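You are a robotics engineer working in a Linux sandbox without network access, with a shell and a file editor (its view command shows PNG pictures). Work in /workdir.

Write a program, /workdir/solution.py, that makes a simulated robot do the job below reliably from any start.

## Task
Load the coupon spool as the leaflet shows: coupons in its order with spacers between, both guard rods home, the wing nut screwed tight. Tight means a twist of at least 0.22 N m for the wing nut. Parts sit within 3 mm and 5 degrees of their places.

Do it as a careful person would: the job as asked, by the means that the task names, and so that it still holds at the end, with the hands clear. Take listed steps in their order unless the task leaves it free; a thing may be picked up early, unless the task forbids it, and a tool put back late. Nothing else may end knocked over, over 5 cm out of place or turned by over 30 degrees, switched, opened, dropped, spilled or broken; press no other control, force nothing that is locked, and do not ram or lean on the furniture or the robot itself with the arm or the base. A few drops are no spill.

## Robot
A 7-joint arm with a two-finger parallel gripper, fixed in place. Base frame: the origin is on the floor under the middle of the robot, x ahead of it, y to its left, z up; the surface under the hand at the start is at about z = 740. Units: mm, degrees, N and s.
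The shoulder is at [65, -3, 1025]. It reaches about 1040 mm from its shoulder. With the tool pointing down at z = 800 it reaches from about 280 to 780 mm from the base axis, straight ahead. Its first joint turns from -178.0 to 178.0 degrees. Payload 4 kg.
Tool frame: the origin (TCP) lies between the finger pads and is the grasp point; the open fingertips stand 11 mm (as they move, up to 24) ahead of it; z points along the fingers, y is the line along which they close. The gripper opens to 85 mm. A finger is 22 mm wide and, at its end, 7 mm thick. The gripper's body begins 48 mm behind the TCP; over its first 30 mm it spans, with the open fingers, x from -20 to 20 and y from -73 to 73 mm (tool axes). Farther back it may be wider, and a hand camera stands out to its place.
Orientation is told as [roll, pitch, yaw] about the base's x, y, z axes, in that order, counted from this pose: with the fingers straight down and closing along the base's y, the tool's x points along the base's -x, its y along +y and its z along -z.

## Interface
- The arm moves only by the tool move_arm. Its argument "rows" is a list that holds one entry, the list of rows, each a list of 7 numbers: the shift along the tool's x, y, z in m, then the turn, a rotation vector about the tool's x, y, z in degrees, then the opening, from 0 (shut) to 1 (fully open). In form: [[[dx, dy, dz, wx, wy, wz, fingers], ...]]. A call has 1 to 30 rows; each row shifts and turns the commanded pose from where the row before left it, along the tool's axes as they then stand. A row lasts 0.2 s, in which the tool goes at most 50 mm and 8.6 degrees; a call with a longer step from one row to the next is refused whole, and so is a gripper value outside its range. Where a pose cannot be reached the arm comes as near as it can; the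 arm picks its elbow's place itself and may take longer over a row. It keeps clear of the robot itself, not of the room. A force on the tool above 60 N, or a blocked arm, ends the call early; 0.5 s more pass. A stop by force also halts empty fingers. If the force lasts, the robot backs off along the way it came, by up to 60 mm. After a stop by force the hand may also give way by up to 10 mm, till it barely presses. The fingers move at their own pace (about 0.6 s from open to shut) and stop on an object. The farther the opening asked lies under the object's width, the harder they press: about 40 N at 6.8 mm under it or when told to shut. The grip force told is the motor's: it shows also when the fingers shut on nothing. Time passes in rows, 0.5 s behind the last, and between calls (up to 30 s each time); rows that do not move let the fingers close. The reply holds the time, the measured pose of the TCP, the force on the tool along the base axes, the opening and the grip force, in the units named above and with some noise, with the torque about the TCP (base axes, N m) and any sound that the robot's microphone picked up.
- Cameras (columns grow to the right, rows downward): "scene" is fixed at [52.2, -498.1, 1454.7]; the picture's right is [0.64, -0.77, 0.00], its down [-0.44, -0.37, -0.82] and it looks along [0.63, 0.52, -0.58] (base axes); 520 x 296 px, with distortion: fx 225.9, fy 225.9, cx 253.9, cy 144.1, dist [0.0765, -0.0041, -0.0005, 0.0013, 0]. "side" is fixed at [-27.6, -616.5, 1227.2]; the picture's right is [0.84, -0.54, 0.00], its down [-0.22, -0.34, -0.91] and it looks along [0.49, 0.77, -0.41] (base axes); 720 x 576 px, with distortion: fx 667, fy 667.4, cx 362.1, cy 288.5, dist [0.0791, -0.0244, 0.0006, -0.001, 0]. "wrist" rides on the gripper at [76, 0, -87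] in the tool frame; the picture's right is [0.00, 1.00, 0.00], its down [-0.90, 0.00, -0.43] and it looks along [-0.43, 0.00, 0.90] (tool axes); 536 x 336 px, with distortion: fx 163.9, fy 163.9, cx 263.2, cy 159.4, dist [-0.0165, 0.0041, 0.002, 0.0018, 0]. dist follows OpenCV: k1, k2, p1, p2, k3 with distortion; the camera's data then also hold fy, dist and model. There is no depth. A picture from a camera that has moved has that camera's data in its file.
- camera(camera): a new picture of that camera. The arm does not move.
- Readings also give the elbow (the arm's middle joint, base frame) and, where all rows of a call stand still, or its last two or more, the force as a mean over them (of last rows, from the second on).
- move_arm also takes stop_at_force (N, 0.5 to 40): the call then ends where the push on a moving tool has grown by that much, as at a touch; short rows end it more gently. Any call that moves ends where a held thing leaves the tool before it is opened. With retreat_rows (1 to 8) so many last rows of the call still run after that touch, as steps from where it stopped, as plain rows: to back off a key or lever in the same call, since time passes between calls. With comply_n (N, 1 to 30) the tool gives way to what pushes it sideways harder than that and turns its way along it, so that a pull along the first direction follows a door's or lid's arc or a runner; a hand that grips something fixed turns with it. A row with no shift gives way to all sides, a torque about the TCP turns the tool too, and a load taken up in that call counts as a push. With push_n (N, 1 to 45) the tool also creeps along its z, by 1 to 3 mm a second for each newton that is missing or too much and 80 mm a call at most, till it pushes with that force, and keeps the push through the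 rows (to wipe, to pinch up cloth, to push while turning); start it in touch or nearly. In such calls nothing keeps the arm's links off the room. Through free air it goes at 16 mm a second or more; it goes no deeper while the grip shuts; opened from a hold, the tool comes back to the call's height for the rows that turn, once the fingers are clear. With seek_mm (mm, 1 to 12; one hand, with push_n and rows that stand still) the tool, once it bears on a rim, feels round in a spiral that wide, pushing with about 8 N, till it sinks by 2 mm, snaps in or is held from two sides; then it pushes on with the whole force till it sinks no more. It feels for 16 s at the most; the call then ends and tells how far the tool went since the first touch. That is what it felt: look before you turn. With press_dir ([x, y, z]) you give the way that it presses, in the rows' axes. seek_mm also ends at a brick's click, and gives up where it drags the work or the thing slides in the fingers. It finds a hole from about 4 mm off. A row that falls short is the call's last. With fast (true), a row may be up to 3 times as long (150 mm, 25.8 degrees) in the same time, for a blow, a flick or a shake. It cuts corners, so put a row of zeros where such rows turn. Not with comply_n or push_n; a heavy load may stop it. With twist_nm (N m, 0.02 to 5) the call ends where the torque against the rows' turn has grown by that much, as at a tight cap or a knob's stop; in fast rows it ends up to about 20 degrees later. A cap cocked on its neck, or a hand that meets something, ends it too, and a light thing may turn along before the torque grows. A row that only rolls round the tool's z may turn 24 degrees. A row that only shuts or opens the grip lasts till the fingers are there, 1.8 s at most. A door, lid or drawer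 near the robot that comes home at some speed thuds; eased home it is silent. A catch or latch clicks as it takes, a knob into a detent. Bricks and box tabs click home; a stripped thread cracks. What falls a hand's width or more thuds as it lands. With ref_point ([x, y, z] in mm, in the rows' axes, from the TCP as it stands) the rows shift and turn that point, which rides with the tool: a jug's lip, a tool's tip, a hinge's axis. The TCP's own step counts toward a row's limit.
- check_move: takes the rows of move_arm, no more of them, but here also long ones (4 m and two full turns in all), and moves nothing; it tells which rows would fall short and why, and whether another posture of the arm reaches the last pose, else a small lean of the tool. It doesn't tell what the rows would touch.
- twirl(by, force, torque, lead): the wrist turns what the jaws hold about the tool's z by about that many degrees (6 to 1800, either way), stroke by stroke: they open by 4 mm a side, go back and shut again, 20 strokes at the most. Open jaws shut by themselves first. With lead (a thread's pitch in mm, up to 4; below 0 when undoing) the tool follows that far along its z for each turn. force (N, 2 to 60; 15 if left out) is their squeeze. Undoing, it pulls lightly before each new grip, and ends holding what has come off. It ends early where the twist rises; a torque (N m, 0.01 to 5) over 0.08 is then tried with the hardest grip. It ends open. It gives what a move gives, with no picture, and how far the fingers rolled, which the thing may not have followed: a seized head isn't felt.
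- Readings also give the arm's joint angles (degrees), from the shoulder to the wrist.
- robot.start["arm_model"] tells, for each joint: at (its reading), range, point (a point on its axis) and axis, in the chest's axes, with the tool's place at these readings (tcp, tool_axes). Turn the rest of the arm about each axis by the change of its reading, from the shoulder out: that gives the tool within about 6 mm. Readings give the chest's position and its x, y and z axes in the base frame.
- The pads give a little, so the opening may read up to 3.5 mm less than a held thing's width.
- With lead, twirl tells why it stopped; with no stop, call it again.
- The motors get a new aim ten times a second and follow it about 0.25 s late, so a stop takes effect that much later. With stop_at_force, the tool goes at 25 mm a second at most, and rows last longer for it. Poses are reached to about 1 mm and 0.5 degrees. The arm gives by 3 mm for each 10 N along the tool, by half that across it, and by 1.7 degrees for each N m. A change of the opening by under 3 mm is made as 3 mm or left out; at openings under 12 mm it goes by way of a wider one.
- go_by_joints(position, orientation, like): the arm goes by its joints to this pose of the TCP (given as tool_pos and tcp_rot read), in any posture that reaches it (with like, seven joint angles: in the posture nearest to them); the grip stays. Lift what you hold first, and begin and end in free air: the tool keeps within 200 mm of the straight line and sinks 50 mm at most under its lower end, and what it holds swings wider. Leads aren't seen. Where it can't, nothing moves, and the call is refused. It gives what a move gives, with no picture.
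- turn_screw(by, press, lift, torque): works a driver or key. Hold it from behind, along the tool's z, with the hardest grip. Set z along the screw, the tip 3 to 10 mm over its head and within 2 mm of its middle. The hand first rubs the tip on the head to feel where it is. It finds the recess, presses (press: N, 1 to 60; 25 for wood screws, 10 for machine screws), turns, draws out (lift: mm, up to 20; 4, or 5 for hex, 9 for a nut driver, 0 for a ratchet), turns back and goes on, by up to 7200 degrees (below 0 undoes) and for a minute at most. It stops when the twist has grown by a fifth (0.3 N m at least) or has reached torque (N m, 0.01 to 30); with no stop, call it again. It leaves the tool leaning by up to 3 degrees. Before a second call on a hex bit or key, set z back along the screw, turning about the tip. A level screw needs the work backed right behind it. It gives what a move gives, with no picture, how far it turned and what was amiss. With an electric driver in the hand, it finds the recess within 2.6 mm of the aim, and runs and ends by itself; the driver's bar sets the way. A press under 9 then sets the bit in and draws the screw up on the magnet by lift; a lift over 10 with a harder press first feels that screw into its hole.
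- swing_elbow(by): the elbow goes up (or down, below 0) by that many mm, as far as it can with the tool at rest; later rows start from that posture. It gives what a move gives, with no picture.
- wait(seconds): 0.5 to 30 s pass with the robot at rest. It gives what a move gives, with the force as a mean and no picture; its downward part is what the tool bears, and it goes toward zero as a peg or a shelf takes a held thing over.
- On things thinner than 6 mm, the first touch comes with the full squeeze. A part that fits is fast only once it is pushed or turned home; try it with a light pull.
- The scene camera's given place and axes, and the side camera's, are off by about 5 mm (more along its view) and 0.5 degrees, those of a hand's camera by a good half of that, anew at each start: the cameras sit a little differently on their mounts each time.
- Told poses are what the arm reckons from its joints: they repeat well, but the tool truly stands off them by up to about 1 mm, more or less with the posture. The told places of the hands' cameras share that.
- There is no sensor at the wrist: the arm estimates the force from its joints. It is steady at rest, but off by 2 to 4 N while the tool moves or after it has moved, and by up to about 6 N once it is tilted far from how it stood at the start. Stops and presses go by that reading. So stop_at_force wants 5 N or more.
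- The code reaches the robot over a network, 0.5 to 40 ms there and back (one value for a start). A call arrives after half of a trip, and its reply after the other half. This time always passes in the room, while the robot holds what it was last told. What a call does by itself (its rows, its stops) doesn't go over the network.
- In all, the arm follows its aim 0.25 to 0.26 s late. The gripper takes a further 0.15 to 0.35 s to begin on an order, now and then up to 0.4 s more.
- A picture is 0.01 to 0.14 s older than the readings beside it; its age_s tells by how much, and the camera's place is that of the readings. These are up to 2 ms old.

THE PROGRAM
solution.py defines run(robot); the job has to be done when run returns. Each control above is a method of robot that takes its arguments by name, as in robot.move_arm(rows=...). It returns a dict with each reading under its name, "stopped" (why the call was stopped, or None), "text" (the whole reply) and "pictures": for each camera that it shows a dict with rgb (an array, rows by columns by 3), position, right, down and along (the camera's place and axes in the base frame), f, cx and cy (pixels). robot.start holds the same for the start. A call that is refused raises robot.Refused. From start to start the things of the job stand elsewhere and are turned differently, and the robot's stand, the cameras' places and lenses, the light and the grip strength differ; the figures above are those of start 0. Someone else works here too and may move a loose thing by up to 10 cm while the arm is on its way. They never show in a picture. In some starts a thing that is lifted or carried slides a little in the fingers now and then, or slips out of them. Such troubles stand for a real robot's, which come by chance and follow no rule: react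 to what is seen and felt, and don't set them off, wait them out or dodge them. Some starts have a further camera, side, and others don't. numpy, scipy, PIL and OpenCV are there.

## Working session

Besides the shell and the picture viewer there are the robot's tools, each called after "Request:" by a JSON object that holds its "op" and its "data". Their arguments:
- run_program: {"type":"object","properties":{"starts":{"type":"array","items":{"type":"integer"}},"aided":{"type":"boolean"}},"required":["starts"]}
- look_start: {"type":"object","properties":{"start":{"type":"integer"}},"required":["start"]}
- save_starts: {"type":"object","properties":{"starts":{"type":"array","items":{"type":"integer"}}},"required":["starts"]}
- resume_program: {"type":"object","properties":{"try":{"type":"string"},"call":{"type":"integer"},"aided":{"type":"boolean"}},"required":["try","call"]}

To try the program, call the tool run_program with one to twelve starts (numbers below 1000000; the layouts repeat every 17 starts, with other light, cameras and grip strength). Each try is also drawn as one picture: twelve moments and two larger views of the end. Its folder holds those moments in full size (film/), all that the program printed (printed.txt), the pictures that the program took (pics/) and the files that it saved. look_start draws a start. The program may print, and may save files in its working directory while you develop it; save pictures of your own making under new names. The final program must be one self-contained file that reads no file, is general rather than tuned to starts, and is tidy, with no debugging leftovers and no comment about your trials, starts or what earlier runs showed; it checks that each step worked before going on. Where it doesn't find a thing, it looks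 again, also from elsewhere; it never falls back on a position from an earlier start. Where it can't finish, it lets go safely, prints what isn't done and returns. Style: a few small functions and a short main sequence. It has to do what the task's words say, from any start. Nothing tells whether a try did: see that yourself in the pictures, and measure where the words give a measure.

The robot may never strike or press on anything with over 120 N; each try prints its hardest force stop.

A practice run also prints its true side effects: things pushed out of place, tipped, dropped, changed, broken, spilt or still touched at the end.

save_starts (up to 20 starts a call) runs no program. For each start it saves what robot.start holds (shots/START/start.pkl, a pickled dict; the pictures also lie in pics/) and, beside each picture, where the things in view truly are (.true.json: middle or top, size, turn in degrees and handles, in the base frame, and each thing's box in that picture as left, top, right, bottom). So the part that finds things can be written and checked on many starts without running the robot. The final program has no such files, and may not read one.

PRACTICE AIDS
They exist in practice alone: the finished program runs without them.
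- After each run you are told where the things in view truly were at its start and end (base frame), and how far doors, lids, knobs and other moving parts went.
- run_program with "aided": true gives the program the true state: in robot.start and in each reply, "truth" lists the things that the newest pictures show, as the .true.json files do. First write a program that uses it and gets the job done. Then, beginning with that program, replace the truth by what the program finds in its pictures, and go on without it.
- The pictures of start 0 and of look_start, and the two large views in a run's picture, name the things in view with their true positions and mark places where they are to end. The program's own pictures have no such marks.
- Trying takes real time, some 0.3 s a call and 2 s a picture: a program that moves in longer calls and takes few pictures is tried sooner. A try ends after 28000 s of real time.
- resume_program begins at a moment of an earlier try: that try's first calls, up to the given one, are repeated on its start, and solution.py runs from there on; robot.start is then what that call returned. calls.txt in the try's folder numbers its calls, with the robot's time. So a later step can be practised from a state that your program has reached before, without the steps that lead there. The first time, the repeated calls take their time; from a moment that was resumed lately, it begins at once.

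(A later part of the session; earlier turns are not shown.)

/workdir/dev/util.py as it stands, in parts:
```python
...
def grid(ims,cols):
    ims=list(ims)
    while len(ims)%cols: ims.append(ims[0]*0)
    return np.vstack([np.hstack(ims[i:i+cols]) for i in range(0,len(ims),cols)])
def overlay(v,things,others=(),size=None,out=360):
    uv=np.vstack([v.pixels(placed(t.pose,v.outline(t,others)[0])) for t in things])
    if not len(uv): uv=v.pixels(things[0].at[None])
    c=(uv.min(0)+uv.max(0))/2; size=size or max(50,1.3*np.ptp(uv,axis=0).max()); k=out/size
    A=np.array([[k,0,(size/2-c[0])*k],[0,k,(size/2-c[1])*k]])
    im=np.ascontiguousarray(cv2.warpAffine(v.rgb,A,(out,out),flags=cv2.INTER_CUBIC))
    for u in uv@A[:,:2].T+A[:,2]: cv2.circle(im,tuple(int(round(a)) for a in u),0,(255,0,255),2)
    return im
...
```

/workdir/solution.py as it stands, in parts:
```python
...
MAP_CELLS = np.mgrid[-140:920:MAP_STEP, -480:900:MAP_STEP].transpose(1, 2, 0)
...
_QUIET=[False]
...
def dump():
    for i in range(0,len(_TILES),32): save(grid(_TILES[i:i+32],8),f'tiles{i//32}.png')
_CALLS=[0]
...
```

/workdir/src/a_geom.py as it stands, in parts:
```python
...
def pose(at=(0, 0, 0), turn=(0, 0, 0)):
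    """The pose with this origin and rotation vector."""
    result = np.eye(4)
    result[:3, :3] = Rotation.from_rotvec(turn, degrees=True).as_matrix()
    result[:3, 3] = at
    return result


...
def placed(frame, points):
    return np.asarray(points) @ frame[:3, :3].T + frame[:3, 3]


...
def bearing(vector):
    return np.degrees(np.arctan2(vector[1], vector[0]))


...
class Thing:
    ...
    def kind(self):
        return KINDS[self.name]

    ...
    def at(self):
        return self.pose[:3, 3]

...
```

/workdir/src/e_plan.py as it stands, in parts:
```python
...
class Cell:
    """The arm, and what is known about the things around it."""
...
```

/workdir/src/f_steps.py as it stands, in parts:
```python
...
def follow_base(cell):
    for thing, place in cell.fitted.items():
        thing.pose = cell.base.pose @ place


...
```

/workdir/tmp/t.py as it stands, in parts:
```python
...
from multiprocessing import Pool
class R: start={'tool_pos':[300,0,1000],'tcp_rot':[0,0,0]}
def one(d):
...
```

```bash
cd /workdir && cat src/f_steps.py; for f in dev/build.sh dev/last.sh dev/hook_truth.py dev/hook_log.py dev/util.py dev/data.py dev/test_find.py dev/load.py; do echo "=== $f"; cat $f; done
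```

```text
# ---------------------------------------------------------------- looking round

def view_from(cell, tool):
    travel(cell, in_reach(tool))
    return cell.look()


def above(point, height, spin=0):
    return hand_pose((point[0], point[1], BENCH + height), bearing(point - SHOULDER) + spin)


def calibrate(cell, views):
    """Finds how the wrist camera really sits, from the survey and close views of the base."""
    marks = cell.loose = find_things(views, colour_map(views), ["base", "board", "leaflet", "bar"])
    if not cell.named("base"):
        raise Trouble("the spool base was not found")
    close = [view_from(cell, above(cell.base.at, height, spin)) for spin, height in ((-110, 210), (0, 185), (110, 210))]
    fit(cell.named("base", "board", "bar"), views + close, marks, spans=(6, 4, 3, 2, 1.5, 1.5, 1.5), calibrate=True)


def survey(cell, attempt):
    """Looks over the whole bench, each time from somewhat elsewhere, and finds what is still loose."""
    shift, first = wrap(9 * attempt, 31), cell.clutter is None
    cell.arm.opening = cell.arm.opening if cell.held else 85
    views = [view_from(cell, from_polar(out, azimuth + shift, BENCH + 320, 0, 0, 20, 0))
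             for out, azimuths in ((200, (95, 55, 15, -25)), (440, (-20, 5, 30, 55, 80))) for azimuth in azimuths]
    if first:
        calibrate(cell, views)
    masks, before = colour_map(views), cell.base.pose
    masks = {colour: mask if first else mask & ~cell.clutter for colour, mask in masks.items()}
    found = find_things(views, masks, FIXTURES + STEPS[len(cell.fitted) + bool(cell.held):])
    if "base" not in [t.name for t in found]:
        raise Trouble("the spool base was not found")
    cell.loose = found
    if cell.base.pose[:3, 0] @ before[:3, 0] < 0:
        cell.base.pose = cell.base.pose @ pose(turn=180 * UP)
    follow_base(cell)
    if first:
        complete = len(found) == len(FIXTURES + STEPS)
        cell.clutter = grown(masks["any"] & ~footprints(found, 30), 8) & complete


def follow_base(cell):
    for thing, place in cell.fitted.items():
        thing.pose = cell.base.pose @ place


def measure(cell, thing, views, reach):
    if locate(thing, views, cell.things, reach) < 0.5:
        raise Trouble(f"the {thing.name} is not where it was")


def measure_spool(cell, views, reach):
    """Measures the base, and the top bar once it is on."""
    measure(cell, cell.base, views, reach)
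    follow_base(cell)
    for bar in [t for t in cell.fitted if t.name == "bar"]:
        measure(cell, bar, views, 4)
        cell.fitted[bar] = inv(cell.base.pose) @ bar.pose


def measure_load(cell, view):
    """Measures where the held part is in the hand; it may have slid down or swung."""
    load, start = view.load[0], view.load[0].pose
    for ranges in ({"x": around(1, 0.5), "ry": around(2, 0.5)}, {"z": around(8, 0.5) - 4, "ry": around(20, 1)}):
        load.pose = start
        search(load, [view], [], heading_of(view.tool), y=around(1, 0.5), **ranges)
        fit([load], [view], [], np.array([0.8, 0.8, 1.5, 2, 2, 2]), (2, 1.5, 1.5, 1.5))
        if quality(load, [view], []) > 0.6:
            cell.held.pose = inv(view.tool) @ load.pose
            return True
    return False


# ---------------------------------------------------------------- handling parts

def pick(cell, thing):
    """Looks from above and from close by, then grips the thing and lifts it."""
    arm, grip = cell.arm, plan_grip(cell, thing)
    arm.opening = min(85, grip.width + 40)
    views = [view_from(cell, overhead(cell, grip_pose(cell, thing, grip)))]
    measure(cell, thing, views, 6)
    for tall in cell.named("base", "holder"):
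        if norm((tall.at - thing.at)[:2]) < 200:
            measure(cell, tall, views, 4)
    arm.opening = grip.width + 16
    arm.slide(raised(grip_pose(cell, thing, grip), 32))
    measure(cell, thing, [cell.look()], 3)
    tool = grip_pose(cell, thing, grip)
    arm.slide(raised(tool, 28))
    if arm.feel(tool) > 2.5:
        raise Trouble(f"the fingers met something beside the {thing.name}")
    arm.set_opening(grip.width - 8)
    if abs(arm.width - grip.width) > 3.6:
        arm.set_opening(grip.width + 16)
        raise Trouble(f"the {thing.name} was not gripped squarely")
    cell.loose.remove(thing)
    cell.held, cell.grip, cell.origin = Thing(thing.name, inv(arm.tool) @ thing.pose), grip, thing.pose
    arm.slide(raised(arm.aim, 45), 12)


def let_go(cell):
    cell.arm.set_opening(cell.grip.width + 12)
    cell.held = None
    cell.arm.slide(raised(cell.arm.aim, 30), 15)


def put_back(cell):
    """Sets the held part down where it was picked up."""
    tool = cell.origin @ inv(cell.held.pose)
    travel(cell, raised(tool, 45))
    cell.arm.feel(tool)
    let_go(cell)


def line_up(cell):
    """Brings the held part to just above its post or hole, measuring both. Returns its turn, or None."""
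    arm, (_, turn) = cell.arm, plan_place(cell, cell.held, cell.grip.width)
    if turn is None:
        return None
    over, aside = place_pose(cell, cell.held, turn, -22), 55 * cell.base.pose[:3, 1]
    first = view_from(cell, pose(aside * np.sign(wrap(heading_of(over) - bearing(cell.base.pose[:3, 0])) * -1)) @ over)
    measure_spool(cell, [first], 8)
    if not measure_load(cell, first):
        return None
    arm.move(line(arm.aim, place_pose(cell, cell.held, turn, -22)))
    arm.slide(place_pose(cell, cell.held, turn, -8), 10)
    measure_spool(cell, [first, cell.look()], 2)
    arm.slide(place_pose(cell, cell.held, turn, -5))
    return turn


def lower(cell, turn):
    """Lowers the held part as far as the hand can follow it. Backs out if it sticks."""
    arm, start, depth = cell.arm, cell.arm.aim, 10
    near, entry = [cell.base] + list(cell.fitted)[-3:], seat(cell, cell.held.name)[1]
    while depth + 2 <= entry and min(clearance(place_pose(cell, cell.held, turn, depth + 1), opening, near)
                                     for opening in (cell.grip.width, cell.grip.width + 12)) > 2:
        depth += 1
    if arm.feel(place_pose(cell, cell.held, turn, depth), 8) < 4:
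        return True
    arm.slide(start, 12)
    return False


def confirm(cell, name):
    """Looks whether the part sits in its place, and if so counts it as fitted."""
    place = cell.base.pose @ seat(cell, name)[0]
    cell.arm.opening = 85
    for spin in (0, 90):
        view = view_from(cell, above(place[:3, 3], CLEAR + 15, spin))
        measure_spool(cell, [view], 5)
        part = Thing(name, cell.base.pose @ seat(cell, name)[0])
        guesses = [part.pose @ pose(turn=turn * UP) for turn in range(0, 180, 10)] if name == "nut" else []
        if locate(part, [view], cell.things, 4 if name == "bar" else 1.5, guesses) > 0.55:
            cell.fitted[part] = inv(cell.base.pose) @ part.pose
            return True
    return False


def fit_part(cell, name, again):
    """One step of the leaflet: fetches the part and puts it on."""
    if again and not cell.held and confirm(cell, name):
        return
    if not cell.held:
        parts = [t for t in cell.loose if t.name == name]
        if not parts:
            raise Trouble(f"the {name} was not found")
        pick(cell, min(parts, key=lambda t: norm(t.at - SHOULDER)))
    for _ in range(3):
        turn = line_up(cell)
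        if turn is not None and lower(cell, turn):
            let_go(cell)
            if not confirm(cell, name):
                raise Trouble(f"the {name} is not seen in its place")
            return
    put_back(cell)
    raise Trouble(f"the {name} would not go on")


# ---------------------------------------------------------------- the wing nut

def measure_nut(cell, nut):
    """Measures spool and nut. Returns the pose for gripping its hub, wound up for a stroke."""
    view = cell.look()
    measure_spool(cell, [view], 4)
    nut.pose[:2, 3] = cell.base.at[:2]
    search(nut, [view], cell.things, z=around(1.5, 0.5), rz=around(90, 3))
    fit([nut], [view], cell.things, np.array([0.2, 0.2, 1, 0.01, 0.01, 5]), (2, 1.5, 1.5))
    if quality(nut, [view], cell.things) < 0.45:
        raise Trouble("the nut is not seen on the post")
    cell.fitted[nut] = inv(cell.base.pose) @ nut.pose
    nut.pose[:2, 3] = cell.base.at[:2]
    tools = [grip_pose(cell, nut, Grip(*nut.kind.holds[0][:3], way, 0)) for way in ACROSS]
    return min(tools, key=lambda tool: abs(to_polar(tool)[3] - 50))


def stroke(cell, twists):
    """Turns the gripped nut as far as the wrist goes, feeling the twist at rests. True once it is tight."""
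    arm, facing, step = cell.arm, bearing(cell.base.pose[:3, 0]), 15
    while to_polar(arm.aim)[3] > -95:
        step = min(step, to_polar(arm.aim)[3] + 100)
        arm.follow(line(arm.aim, arm.aim @ pose(turn=step * UP)))
        idle, readings = np.median(twists), [arm.twist() for _ in range(3)]
        while len(readings) < 14 and np.mean(readings) - idle > 0.12:
            readings.append(arm.twist())
        twists.append(np.mean(readings))
        step = np.clip(200 * (TIGHT + 0.02 - twists[-1] + idle), 8, 45)
        if twists[-1] - idle > 0.15:
            measure_spool(cell, [cell.look()], 6)
            if twists[-1] - idle > TIGHT or abs(wrap(bearing(cell.base.pose[:3, 0]) - facing)) > 4:
                return True
    return False


def tighten(cell, name, again):
    """Screws the nut down by its hub, half a turn at a time."""
    arm, nut, twists = cell.arm, cell.named(name)[0], [0.0]
    arm.opening = 54
    travel(cell, above(cell.base.at, CLEAR + 15))
    tool = measure_nut(cell, nut)
    travel(cell, raised(tool, 25))
    if arm.feel(tool) > 2.5:
        raise Trouble("the fingers met something beside the nut")
    for _ in range(20):
        arm.set_opening(10)
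        tight = stroke(cell, twists)
        arm.set_opening(54)
        tool = measure_nut(cell, nut)
        if tight:
            return
        arm.move(arm.arc(arm.aim, tool))
    raise Trouble("the nut does not come tight")


# ---------------------------------------------------------------- the job

def persist(cell, step, name):
    """Does a step; after any trouble it looks over the bench and tries again."""
    for attempt in range(6):
        try:
            if attempt or cell.clutter is None:
                survey(cell, attempt)
            return step(cell, name, attempt > 0)
        except (Trouble, cell.arm.robot.Refused) as trouble:
            print(f"Trouble with the {name}: {trouble}")
            if cell.held and cell.arm.width < cell.grip.width - 4:
                cell.held = None
            if not cell.held and cell.arm.width < 30:
                cell.arm.set_opening(30)
    raise Trouble(f"the {name} could not be done")


def run(robot):
    cell = Cell(robot)
    try:
        for name in STEPS:
            persist(cell, fit_part, name)
        persist(cell, tighten, "nut")
        print("The spool is loaded and its nut is tight.")
    except Trouble as trouble:
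        print(f"Not done: {', '.join(STEPS[len(cell.fitted):] + ['tightening'])}; {trouble}.")
    if cell.held:
        put_back(cell)
    cell.arm.slide(overhead(cell, cell.arm.aim, 60))
=== dev/build.sh
#!/bin/bash
# build.sh [dev files...]
cd /workdir; cat src/*.py > solution.py
for f in "$@"; do echo >> solution.py; cat dev/$f.py >> solution.py; done
python3 -m py_compile solution.py && wc -l solution.py
=== dev/last.sh
#!/bin/bash
ls -d /workdir/runs/* | tail -1
=== dev/hook_truth.py
import pickle
def from_truth(tr):
    out=[]
    for t in tr:
        w=t['name'].split(); n=w[0] if w[-1]=='coupon' else w[-1]
        if n not in KINDS: continue
        z=t['foot_top_z'][0]+(132 if n=='rod' else 0)
        p=pose((*t['centre'][:2],z),t['yaw']*UP)
        if t['tilt']>45 and n=='nut': p=pose(t['centre'],t['yaw']*UP)@pose(turn=(90,0,0))@pose(-12*UP)
        if n=='leaflet':
            if p[:3,1]@p[:3,3]<0: p=p@pose(turn=180*UP)
            p=p@pose((0,-89,0))
        out.append(Thing(n,p))
    return out
=== dev/hook_log.py
import pickle,time,os
np.set_printoptions(precision=2,suppress=True,linewidth=200)
exec(open('/workdir/dev/util.py').read())
_TILES=[];_N=[0]
_quality=quality
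def quality(thing,views,others):
    q=_quality(thing,views,others)
    if not _QUIET[0]:
        im=overlay(views[-1],[thing],others,out=240); cv2.putText(im,f'{_N[0]} {thing.name} {q:.2f}',(3,14),0,.45,(255,255,0),1); _TILES.append(im)
        print(f'  q pic{_N[0]} {thing.name} {q:.2f}',numbers(thing.pose),'in tool',placed(inv(views[-1].tool),thing.at))
    return q
_QUIET=[False]
_look=Arm.look;_VIEWS=[]
def look(self):
    v=_look(self);_N[0]+=1;return v
Arm.look=look
_follow=Arm.follow
def follow(self,path,**o):
    s=_follow(self,path,**o);r=self.reading
    if s or o: print('  mv',o,s,'off',numbers(inv(path[-1])@self.tool),'F',r['wrist_force'],'T',r['wrist_torque'],'w',r['width'],r['grip_force'],'j',np.round(r['joint angles']).astype(int),r['time'])
    if 'sound' in r['text'] or 'hear' in r['text']: print('  TEXT',r['text'].replace('\n',' | '))
    return s
Arm.follow=follow
def dump():
    for i in range(0,len(_TILES),32): save(grid(_TILES[i:i+32],8),f'tiles{i//32}.png')
_CALLS=[0]
class Counted:
    def __init__(s,r): s._r=r; s.start=r.start
    def __getattr__(s,k):
        f=getattr(s._r,k)
        if k=='Refused': return f
        def g(**a):
            _CALLS[0]+=1; return f(**a)
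        return g
def save_state(cell,tag):
    print('STATE',tag,'call',_CALLS[0])
    a=cell.arm
    pickle.dump(dict(mount=a.mount,aim=a.aim,opening=a.opening,calls=_CALLS[0],loose=[(t.name,t.pose) for t in cell.loose],fitted=[(t.name,p) for t,p in cell.fitted.items()],held=cell.held and (cell.held.name,cell.held.pose),reading={k:v for k,v in a.reading.items() if k!='pictures'}),open(f'state_{tag}.pkl','wb'))
def load_state(robot,f):
    d=pickle.load(open(f,'rb')); robot.start={**d['reading'],**robot.start}; cell=Cell(robot); a=cell.arm
    a.mount[:]=d['mount'];a.aim=d['aim'];a.opening=d['opening'];_CALLS[0]=d['calls']
    cell.loose=[Thing(n,KINDS[n],p) for n,p in d['loose']];cell.fitted={Thing(n,KINDS[n],p):p for n,p in d['fitted']};cell.follow_base()
    cell.held=d['held'] and Thing(d['held'][0],KINDS[d['held'][0]],d['held'][1])
    return cell
=== dev/util.py
def save(im,f='tmp/a.png'): cv2.imwrite(f,np.clip(im,0,255).astype(np.uint8)[...,::-1])
def grid(ims,cols):
    ims=list(ims)
    while len(ims)%cols: ims.append(ims[0]*0)
    return np.vstack([np.hstack(ims[i:i+cols]) for i in range(0,len(ims),cols)])
def overlay(v,things,others=(),size=None,out=360):
    uv=np.vstack([v.pixels(placed(t.pose,v.outline(t,others)[0])) for t in things])
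    if not len(uv): uv=v.pixels(things[0].at[None])
    c=(uv.min(0)+uv.max(0))/2; size=size or max(50,1.3*np.ptp(uv,axis=0).max()); k=out/size
    A=np.array([[k,0,(size/2-c[0])*k],[0,k,(size/2-c[1])*k]])
    im=np.ascontiguousarray(cv2.warpAffine(v.rgb,A,(out,out),flags=cv2.INTER_CUBIC))
    for u in uv@A[:,:2].T+A[:,2]: cv2.circle(im,tuple(int(round(a)) for a in u),0,(255,0,255),2)
    return im
np.set_printoptions(precision=2,suppress=True,linewidth=200)
def loadview(run,n,mount,width=85):
    import json
    import glob
    f=[x for x in sorted(glob.glob(f'{run}/pics/*_wrist.json')) if not x.endswith('/000_wrist.json')][n-1]
    d=json.load(open(f));d['rgb']=cv2.imread(f[:-4]+'png')[...,::-1]
    return View(d,width,mount)
=== dev/data.py
exec(open('/workdir/dev/load.py').read()); exec(open('/workdir/dev/hook_truth.py').read())
def dataset(d):
    pics,tr0=pickle.load(open(d+'/log.pkl','rb')); mount=np.zeros(6); tr={}
    if isinstance(pics[0],dict): pics=[(p['tag'],p['pic'],p['width'],None) for p in pics]
    for T in [tr0]+[p[3] or [] for p in pics]:
        for t in T: tr[(t['name'],*np.round(np.array(t['centre'])/8))if t['name'] in('spool spacer','guard rod') else t['name']]=t
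    L=[]
    for t in from_truth(tr.values()):
        if not any(o.name==t.name and norm(o.at-t.at)<8 for o in L): L.append(t)
    return [View(p,w,mount) for g,p,w,_ in pics if g=='survey'],[View(p,w,mount) for g,p,w,_ in pics if g=='base'],L
SETS=sorted(glob.glob('/workdir/runs/018_*'))
def show(t): return np.clip(128+np.dstack([t[...,0]*110+t[...,1]*55+t[...,2]*40,t[...,0]*110-t[...,1]*55+t[...,2]*40,t[...,0]*110-t[...,2]*80]),0,255)[::-1,::-1]
=== dev/test_find.py
import os; os.environ['OMP_NUM_THREADS']=os.environ['OPENBLAS_NUM_THREADS']='1'
exec(open('dev/data.py').read())
from multiprocessing import Pool
cv2.setNumThreads(1)
_bo=likely_spots;_lo=locate;_f=find_one;LOG=[];OUT=[]
def likely_spots(*a):
    for p,m in _bo(*a): LOG.append(f'{m*100:.0f}'); yield p,m
def locate(t,*a):
    q=_lo(t,*a); LOG.append(f'q{q*100:.0f}'); return q
def find_one(n,*a):
    LOG.clear(); t=_f(n,*a); c=[l for l in L if l.name==n]; e='?' if t else '-'
    if c and t:
        l=min(c,key=lambda l:norm(l.at-t.at)); e=f'{norm(l.at-t.at):.0f}'
        if not t.kind.round and n!='board': e+=f'/{wrap(bearing(l.pose[:3,0])-bearing(t.pose[:3,0]),180):.0f}'
        if l.upright!=t.upright: e+='!'
    if len(LOG)>2 or not t or (c and norm(l.at-t.at)>3) or n in('leaflet','nut','holder') or '!' in e: OUT.append(f'{n[:3]} {",".join(LOG)} e{e}')
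    return t
def one(d):
    global L
    S,B,L=dataset(d); t0=time.time(); V=S+B
    F=find_things(S,colour_map(S),['base','board','bar'])
    fit(F,V,F,spans=(6,4,3,2,1.5,1.5,1.5),calibrate=True); OUT.clear(); t1=time.time()
    F=find_things(S,colour_map(S),['base','board','holder','leaflet','bar']+list(LEAFLET_ORDER)+['spacer']*5+['rod']*2+['nut'])
    return d[-2:]+' '+' | '.join(OUT)+f' {t1-t0:.0f}+{time.time()-t1:.0f}s '
with Pool(2) as p:
    for r in p.map(one,SETS+sorted(glob.glob('runs/006_*'))): print(r)
=== dev/load.py
import glob,pickle,json,sys,time
for f in sorted(glob.glob('/workdir/src/*.py'))+['/workdir/dev/util.py']: exec(compile(open(f).read(),f,'exec'))
```

View /workdir/start0/pics/000_side.png

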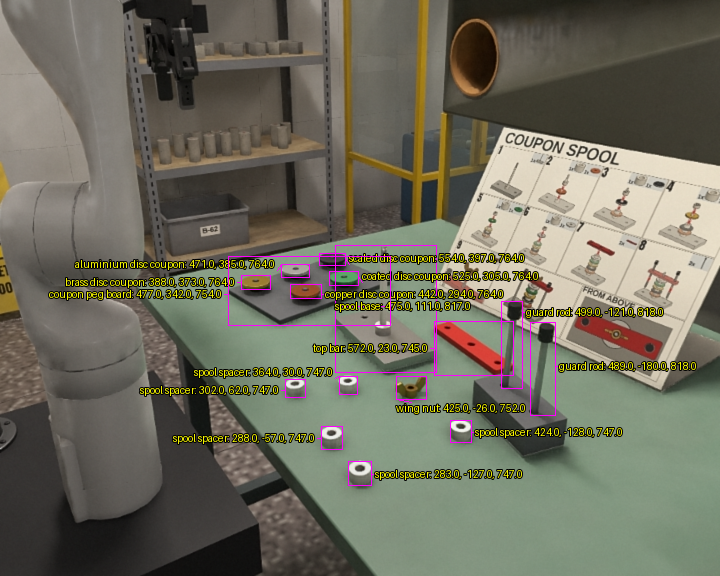

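```bash
cd /workdir && cat > dev/hook_log.py <<'EOF'
import pickle,time,os,traceback
exec(open('/workdir/dev/util.py').read())
_TILES=[];_N=[0];_CALLS=[0];_LOG=open('log.txt','w');_QUIET=[0];_PICS=[];_TRUTH=[None];_CELL=[None]
def log(*a): print(f'[{_CALLS[0]}]',*a,file=_LOG,flush=True)
_print=print
def print(*a,**k):
    if 'file' not in k: log('PRINT',*a)
    _print(*a,**k)
def _err(thing):
    if not _TRUTH[0]: return ''
    c=[t for t in _TRUTH[0] if (t['name'].split()[0] if t['name'].endswith('coupon') else t['name'].split()[-1])==thing.name]
    if not c: return 'no truth'
    pts=np.vstack([s.points for s in thing.kind.solids]); mid=placed(thing.pose,(pts.min(0)+pts.max(0))/2)
    t=min(c,key=lambda t:norm(np.array(t['centre'])-mid))
    return f"err {mid-t['centre']} true tilt {t['tilt']} yaw {t['yaw']}"
_quality=quality
def quality(thing,views,others):
    q=_quality(thing,views,others)
    if not _QUIET[0]:
        im=overlay(views[-1],[thing],others,out=240); cv2.putText(im,f'{_CALLS[0]} {thing.name} {q:.2f}',(3,14),0,.45,(255,255,0),1); _TILES.append(im)
        log(f'  q {thing.name} {q:.2f} at',thing.at,'tilt %.1f yaw %.1f'%(np.degrees(np.arccos(thing.pose[2,2].clip(-1,1))),bearing(thing.pose[:3,0])),_err(thing),'HELD' if thing in views[-1].load else '')
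    return q
_find_things=find_things
def find_things(views,masks,names):
    _QUIET[0]+=1
    try: F=_find_things(views,masks,names)
    finally: _QUIET[0]-=1
    log('found',' '.join(f'{t.name}{t.at.round().astype(int).tolist()}{"" if t.upright else "L"}' for t in F),'MISSING' if len(F)<len(names) else '')
    return F
def _traced(name):
    f=globals()[name]
    def g(cell,*a):
        _CELL[0]=cell
        if name in('fit_part','tighten'): save_state(cell,f'{_CALLS[0]}')
        log('>',name,*[getattr(x,'name',x) for x in a if not isinstance(x,(list,np.ndarray,View))])
        r=f(cell,*a)
        if r is not None and not isinstance(r,np.ndarray): log('<',name,r)
        return r
    globals()[name]=g
for _n in 'survey pick put_back line_up lower confirm fit_part tighten stroke plan_grip let_go'.split():
    if _n in globals(): _traced(_n)
class Counted:
    def __init__(s,r): s._r=r; s.start=r.start
    def __getattr__(s,k):
        f=getattr(s._r,k)
        if k=='Refused': return f
        def g(**a):
            r=f(**a); _CALLS[0]+=1
            if k=='camera':
                _TRUTH[0]=r.get('truth'); c=_CELL[0]
                p=r['pictures']['wrist']
                _PICS.append(dict(call=_CALLS[0],pic={**p,'rgb':cv2.imencode('.png',p['rgb'])[1]},width=c and c.arm.width,truth=_TRUTH[0],held=c and c.held and (c.held.name,c.held.pose.copy()),things=c and [(t.name,t.pose.copy()) for t in c.things],mount=c and c.mount.copy()))
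            elif k=='wait': log('    wait T',r['wrist_torque'],'F',r['wrist_force'])
            elif k!='check_move':
                log('    mv',len(a['rows'][0]) if 'rows' in a else k,{x:y for x,y in a.items() if x!='rows'} or '',r['tool_pos'],r['tcp_rot'],'F',r['wrist_force'],'w',r['width'],r['grip_force'],'j',np.round(r['joint angles']).astype(int).tolist(),'t',r['time'],('STOP '+r['stopped']) if r['stopped'] else '')
                if 'sound' in r['text'] or 'hear' in r['text']: log('  TEXT',[l for l in r['text'].split('\n') if 'sound' in l or 'hear' in l])
            return r
        return g
def save_state(cell,tag):
    a=cell.arm; T=lambda t:(t.name,t.pose)
    pickle.dump(dict(mount=cell.mount,aim=a.aim,opening=a.opening,calls=_CALLS[0],loose=[T(t) for t in cell.loose],fitted=[(t.name,p) for t,p in cell.fitted.items()],held=cell.held and T(cell.held),grip=cell.grip and tuple(cell.grip),origin=cell.origin,clutter=None if cell.clutter is None else np.packbits(cell.clutter),reading={k:v for k,v in a.reading.items() if k not in('pictures','truth')}),open(f'state_{tag}.pkl','wb'))
def load_state(robot,f):
    d=pickle.load(open(f,'rb')); robot.start={**d['reading'],**robot.start}; cell=Cell(robot); a=cell.arm
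    cell.mount[:]=d['mount'];a.aim=d['aim'];a.opening=d['opening'];_CALLS[0]=d['calls']
    cell.loose=[Thing(n,p) for n,p in d['loose']];cell.fitted={Thing(n,p):p for n,p in d['fitted']};follow_base(cell)
    cell.held=d['held'] and Thing(*d['held']); cell.grip=d['grip'] and Grip(*d['grip']); cell.origin=d['origin']
    cell.clutter=None if d['clutter'] is None else np.unpackbits(d['clutter'])[:MAP_CELLS[...,0].size].reshape(MAP_CELLS.shape[:2])>0
    return cell
_run=run
def run(robot):
    try: _run(Counted(robot))
    except Exception: log(traceback.format_exc()); raise
    finally:
        for i in range(0,len(_TILES),40): cv2.imwrite(f'tiles{i//40}.jpg',np.clip(grid(_TILES[i:i+40],8),0,255).astype(np.uint8)[...,::-1])
        pickle.dump(_PICS,open('pics.pkl','wb'))
EOF
dev/build.sh hook_log; time python3 dev/test_find.py
```

```text
1092 solution.py
24 hol 61,q86 e2/0 | lea 53,q89 e? | nut 82,q72 e2/1 | sca 74,q63,46,q29,43,q19 e2 4+7s 
25 boa 83,q63,50,q55,48,q52 e2 | hol 64,q69 e1/0 | lea 47,q76 e? | nut 71,q74 e2/4 | sca 73,q58,45,q31,41,q25 e1 4+7s 
26 hol 64,q87 e1/1 | lea 42,q89 e3/0 | nut 74,q90 e1/0 4+6s 
27 hol 65,q66 e1/0 | lea 44,q59,41,q39,39,q43 e2/0 | nut 84,q66 e1/4 4+7s 
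28 hol 83,q82 e0/-0 | lea 39,q16,39,q18,37,q12 e- | nut 87,q80 e0/2 4+7s 
29 hol 68,q81 e0/0 | lea 44,q88 e4/0 | nut 86,q60,38,q31,31,q31 e1/7 | sca 75,q57,47,q34,38,q21 e0 4+7s 
30 boa 88,q71 e3 | hol 58,q76 e2/0 | lea 44,q62,43,q34,41,q39 e4/0 | nut 73,q68 e2/-6 4+6s 
31 hol 63,q84 e1/0 | lea 47,q69 e? | nut 74,q48,62,q91 e2/-0 3+7s 
32 hol 62,q79 e1/-0 | lea 38,q75 e3/-0 | nut 76,q85 e2/-2 | sca 68,q65,42,q34,32,q31 e1 | rod q86 e3 4+7s 
33 hol 68,q80 e0/0 | lea 45,q83 e3/-0 | nut 81,q70 e0/3 4+6s 
34 hol 89,q80 e1/1 | lea 49,q56,47,q41,45,q40 e2/0 | nut 77,q70 e1/-3 3+6s 
18 hol 60,q86 e? | lea 54,q77 e? | nut 77,q81 e1/-1 4+6s 
19 hol 88,q76 e2/0 | lea 46,q81 e? | nut 71,q67 e2/2 4+6s 
20 boa 89,q62,52,q43,52,q37 e? | hol 73,q78 e1/-0 | lea 50,q79 e? | nut 87,q70 e0/-3 | sca 93,q45,41,q30,39,q28 e1 4+7s 
21 boa 89,q57,55,q36,53,q36 e2 | hol 65,q78 e? | lea 54,q90 e? | nut 91,q65 e1/-2 | sca 83,q58,45,q42,18,q30 e2 5+7s 
22 hol 56,q85 e? | lea 49,q93 e? | nut 86,q70 e0/0 | sca 79,q54,52,q40,31,q31 e0 4+7s 
23 hol 68,q67 e? | lea 51,q56,48,q50,47,q52 e0/-0 | nut 82,q68 e1/-1 | sca 80,q61,49,q34,39,q35 e1 4+7s 
real	1m35.580s
user	2m55.479s
sys	0m3.863s
```

Request:
{"op": "run_program", "data": {"starts": [0], "aided": true}}

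```text
start 0: the program ran to its end; ended at 238 s after 154 calls; force stops 0; side effects: none; picture: runs/019_start0/film.png
truly, at the start (base frame, mm): spool base middle [475.0, 111.0, 817.0], turned -95.0 degrees; copper disc coupon middle [442.0, 294.0, 764.0], turned 98.0 degrees; spool spacer middle [302.0, 62.0, 747.0], turned 104.0 degrees; scaled disc coupon middle [554.0, 397.0, 764.0], turned 98.0 degrees; spool spacer middle [364.0, 30.0, 747.0], turned 80.0 degrees; brass disc coupon middle [388.0, 373.0, 764.0], turned 98.0 degrees; spool spacer middle [283.0, -127.0, 747.0], turned 113.0 degrees; coated disc coupon middle [525.0, 305.0, 764.0], turned 98.0 degrees; spool spacer middle [288.0, -57.0, 747.0], turned 94.0 degrees; aluminium disc coupon middle [471.0, 385.0, 764.0], turned 98.0 degrees; spool spacer middle [424.0, -128.0, 747.0], turned -120.0 degrees; top bar middle [572.0, 23.0, 745.0], turned -94.0 degrees; guard rod middle [499.0, -121.0, 818.0], turned 80.0 degrees; guard rod middle [489.0, -180.0, 818.0], turned 80.0 degrees; wing nut middle [425.0, -26.0, 752.0], turned -6.0 degrees; coupon peg board middle [477.0, 342.0, 754.0], turned -82.0 degrees
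truly, at the end (base frame, mm): spool base middle [475.0, 111.0, 817.0], turned -95.0 degrees; copper disc coupon middle [475.0, 111.0, 773.0], turned 81.0 degrees; spool spacer middle [475.0, 111.0, 802.0], turned 104.0 degrees; scaled disc coupon middle [476.0, 111.0, 792.0], turned 74.0 degrees; spool spacer middle [364.0, 30.0, 747.0], turned 80.0 degrees; brass disc coupon middle [406.0, 302.0, 752.0], turned 112.0 degrees; spool spacer middle [283.0, -127.0, 747.0], turned 113.0 degrees; coated disc coupon middle [525.0, 305.0, 764.0], turned 98.0 degrees; spool spacer middle [476.0, 111.0, 783.0], turned 134.0 degrees; aluminium disc coupon middle [471.0, 385.0, 764.0], turned 98.0 degrees; spool spacer middle [424.0, -128.0, 747.0], turned -120.0 degrees; top bar middle [572.0, 23.0, 745.0], turned -94.0 degrees; guard rod middle [499.0, -121.0, 818.0], turned 80.0 degrees; guard rod middle [489.0, -180.0, 818.0], turned 80.0 degrees; wing nut middle [425.0, -26.0, 752.0], turned -6.0 degrees; coupon peg board middle [477.0, 342.0, 754.0], turned -82.0 degrees
Trouble with the brass: the arm was stopped: stopped in row 7: the held thing left the tool; the commanded pose is now the measured one
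Trouble with the brass: the arm fell short of its aim
Trouble with the brass: the brass is not where it was
Trouble with the brass: the arm fell short of its aim
Trouble with the brass: the arm fell short of its aim
Trouble with the brass: the arm fell short of its aim
Not done: brass, spacer, coated, spacer, aluminium, spacer, bar, rod, rod, nut, tightening; the brass could not be done.
```

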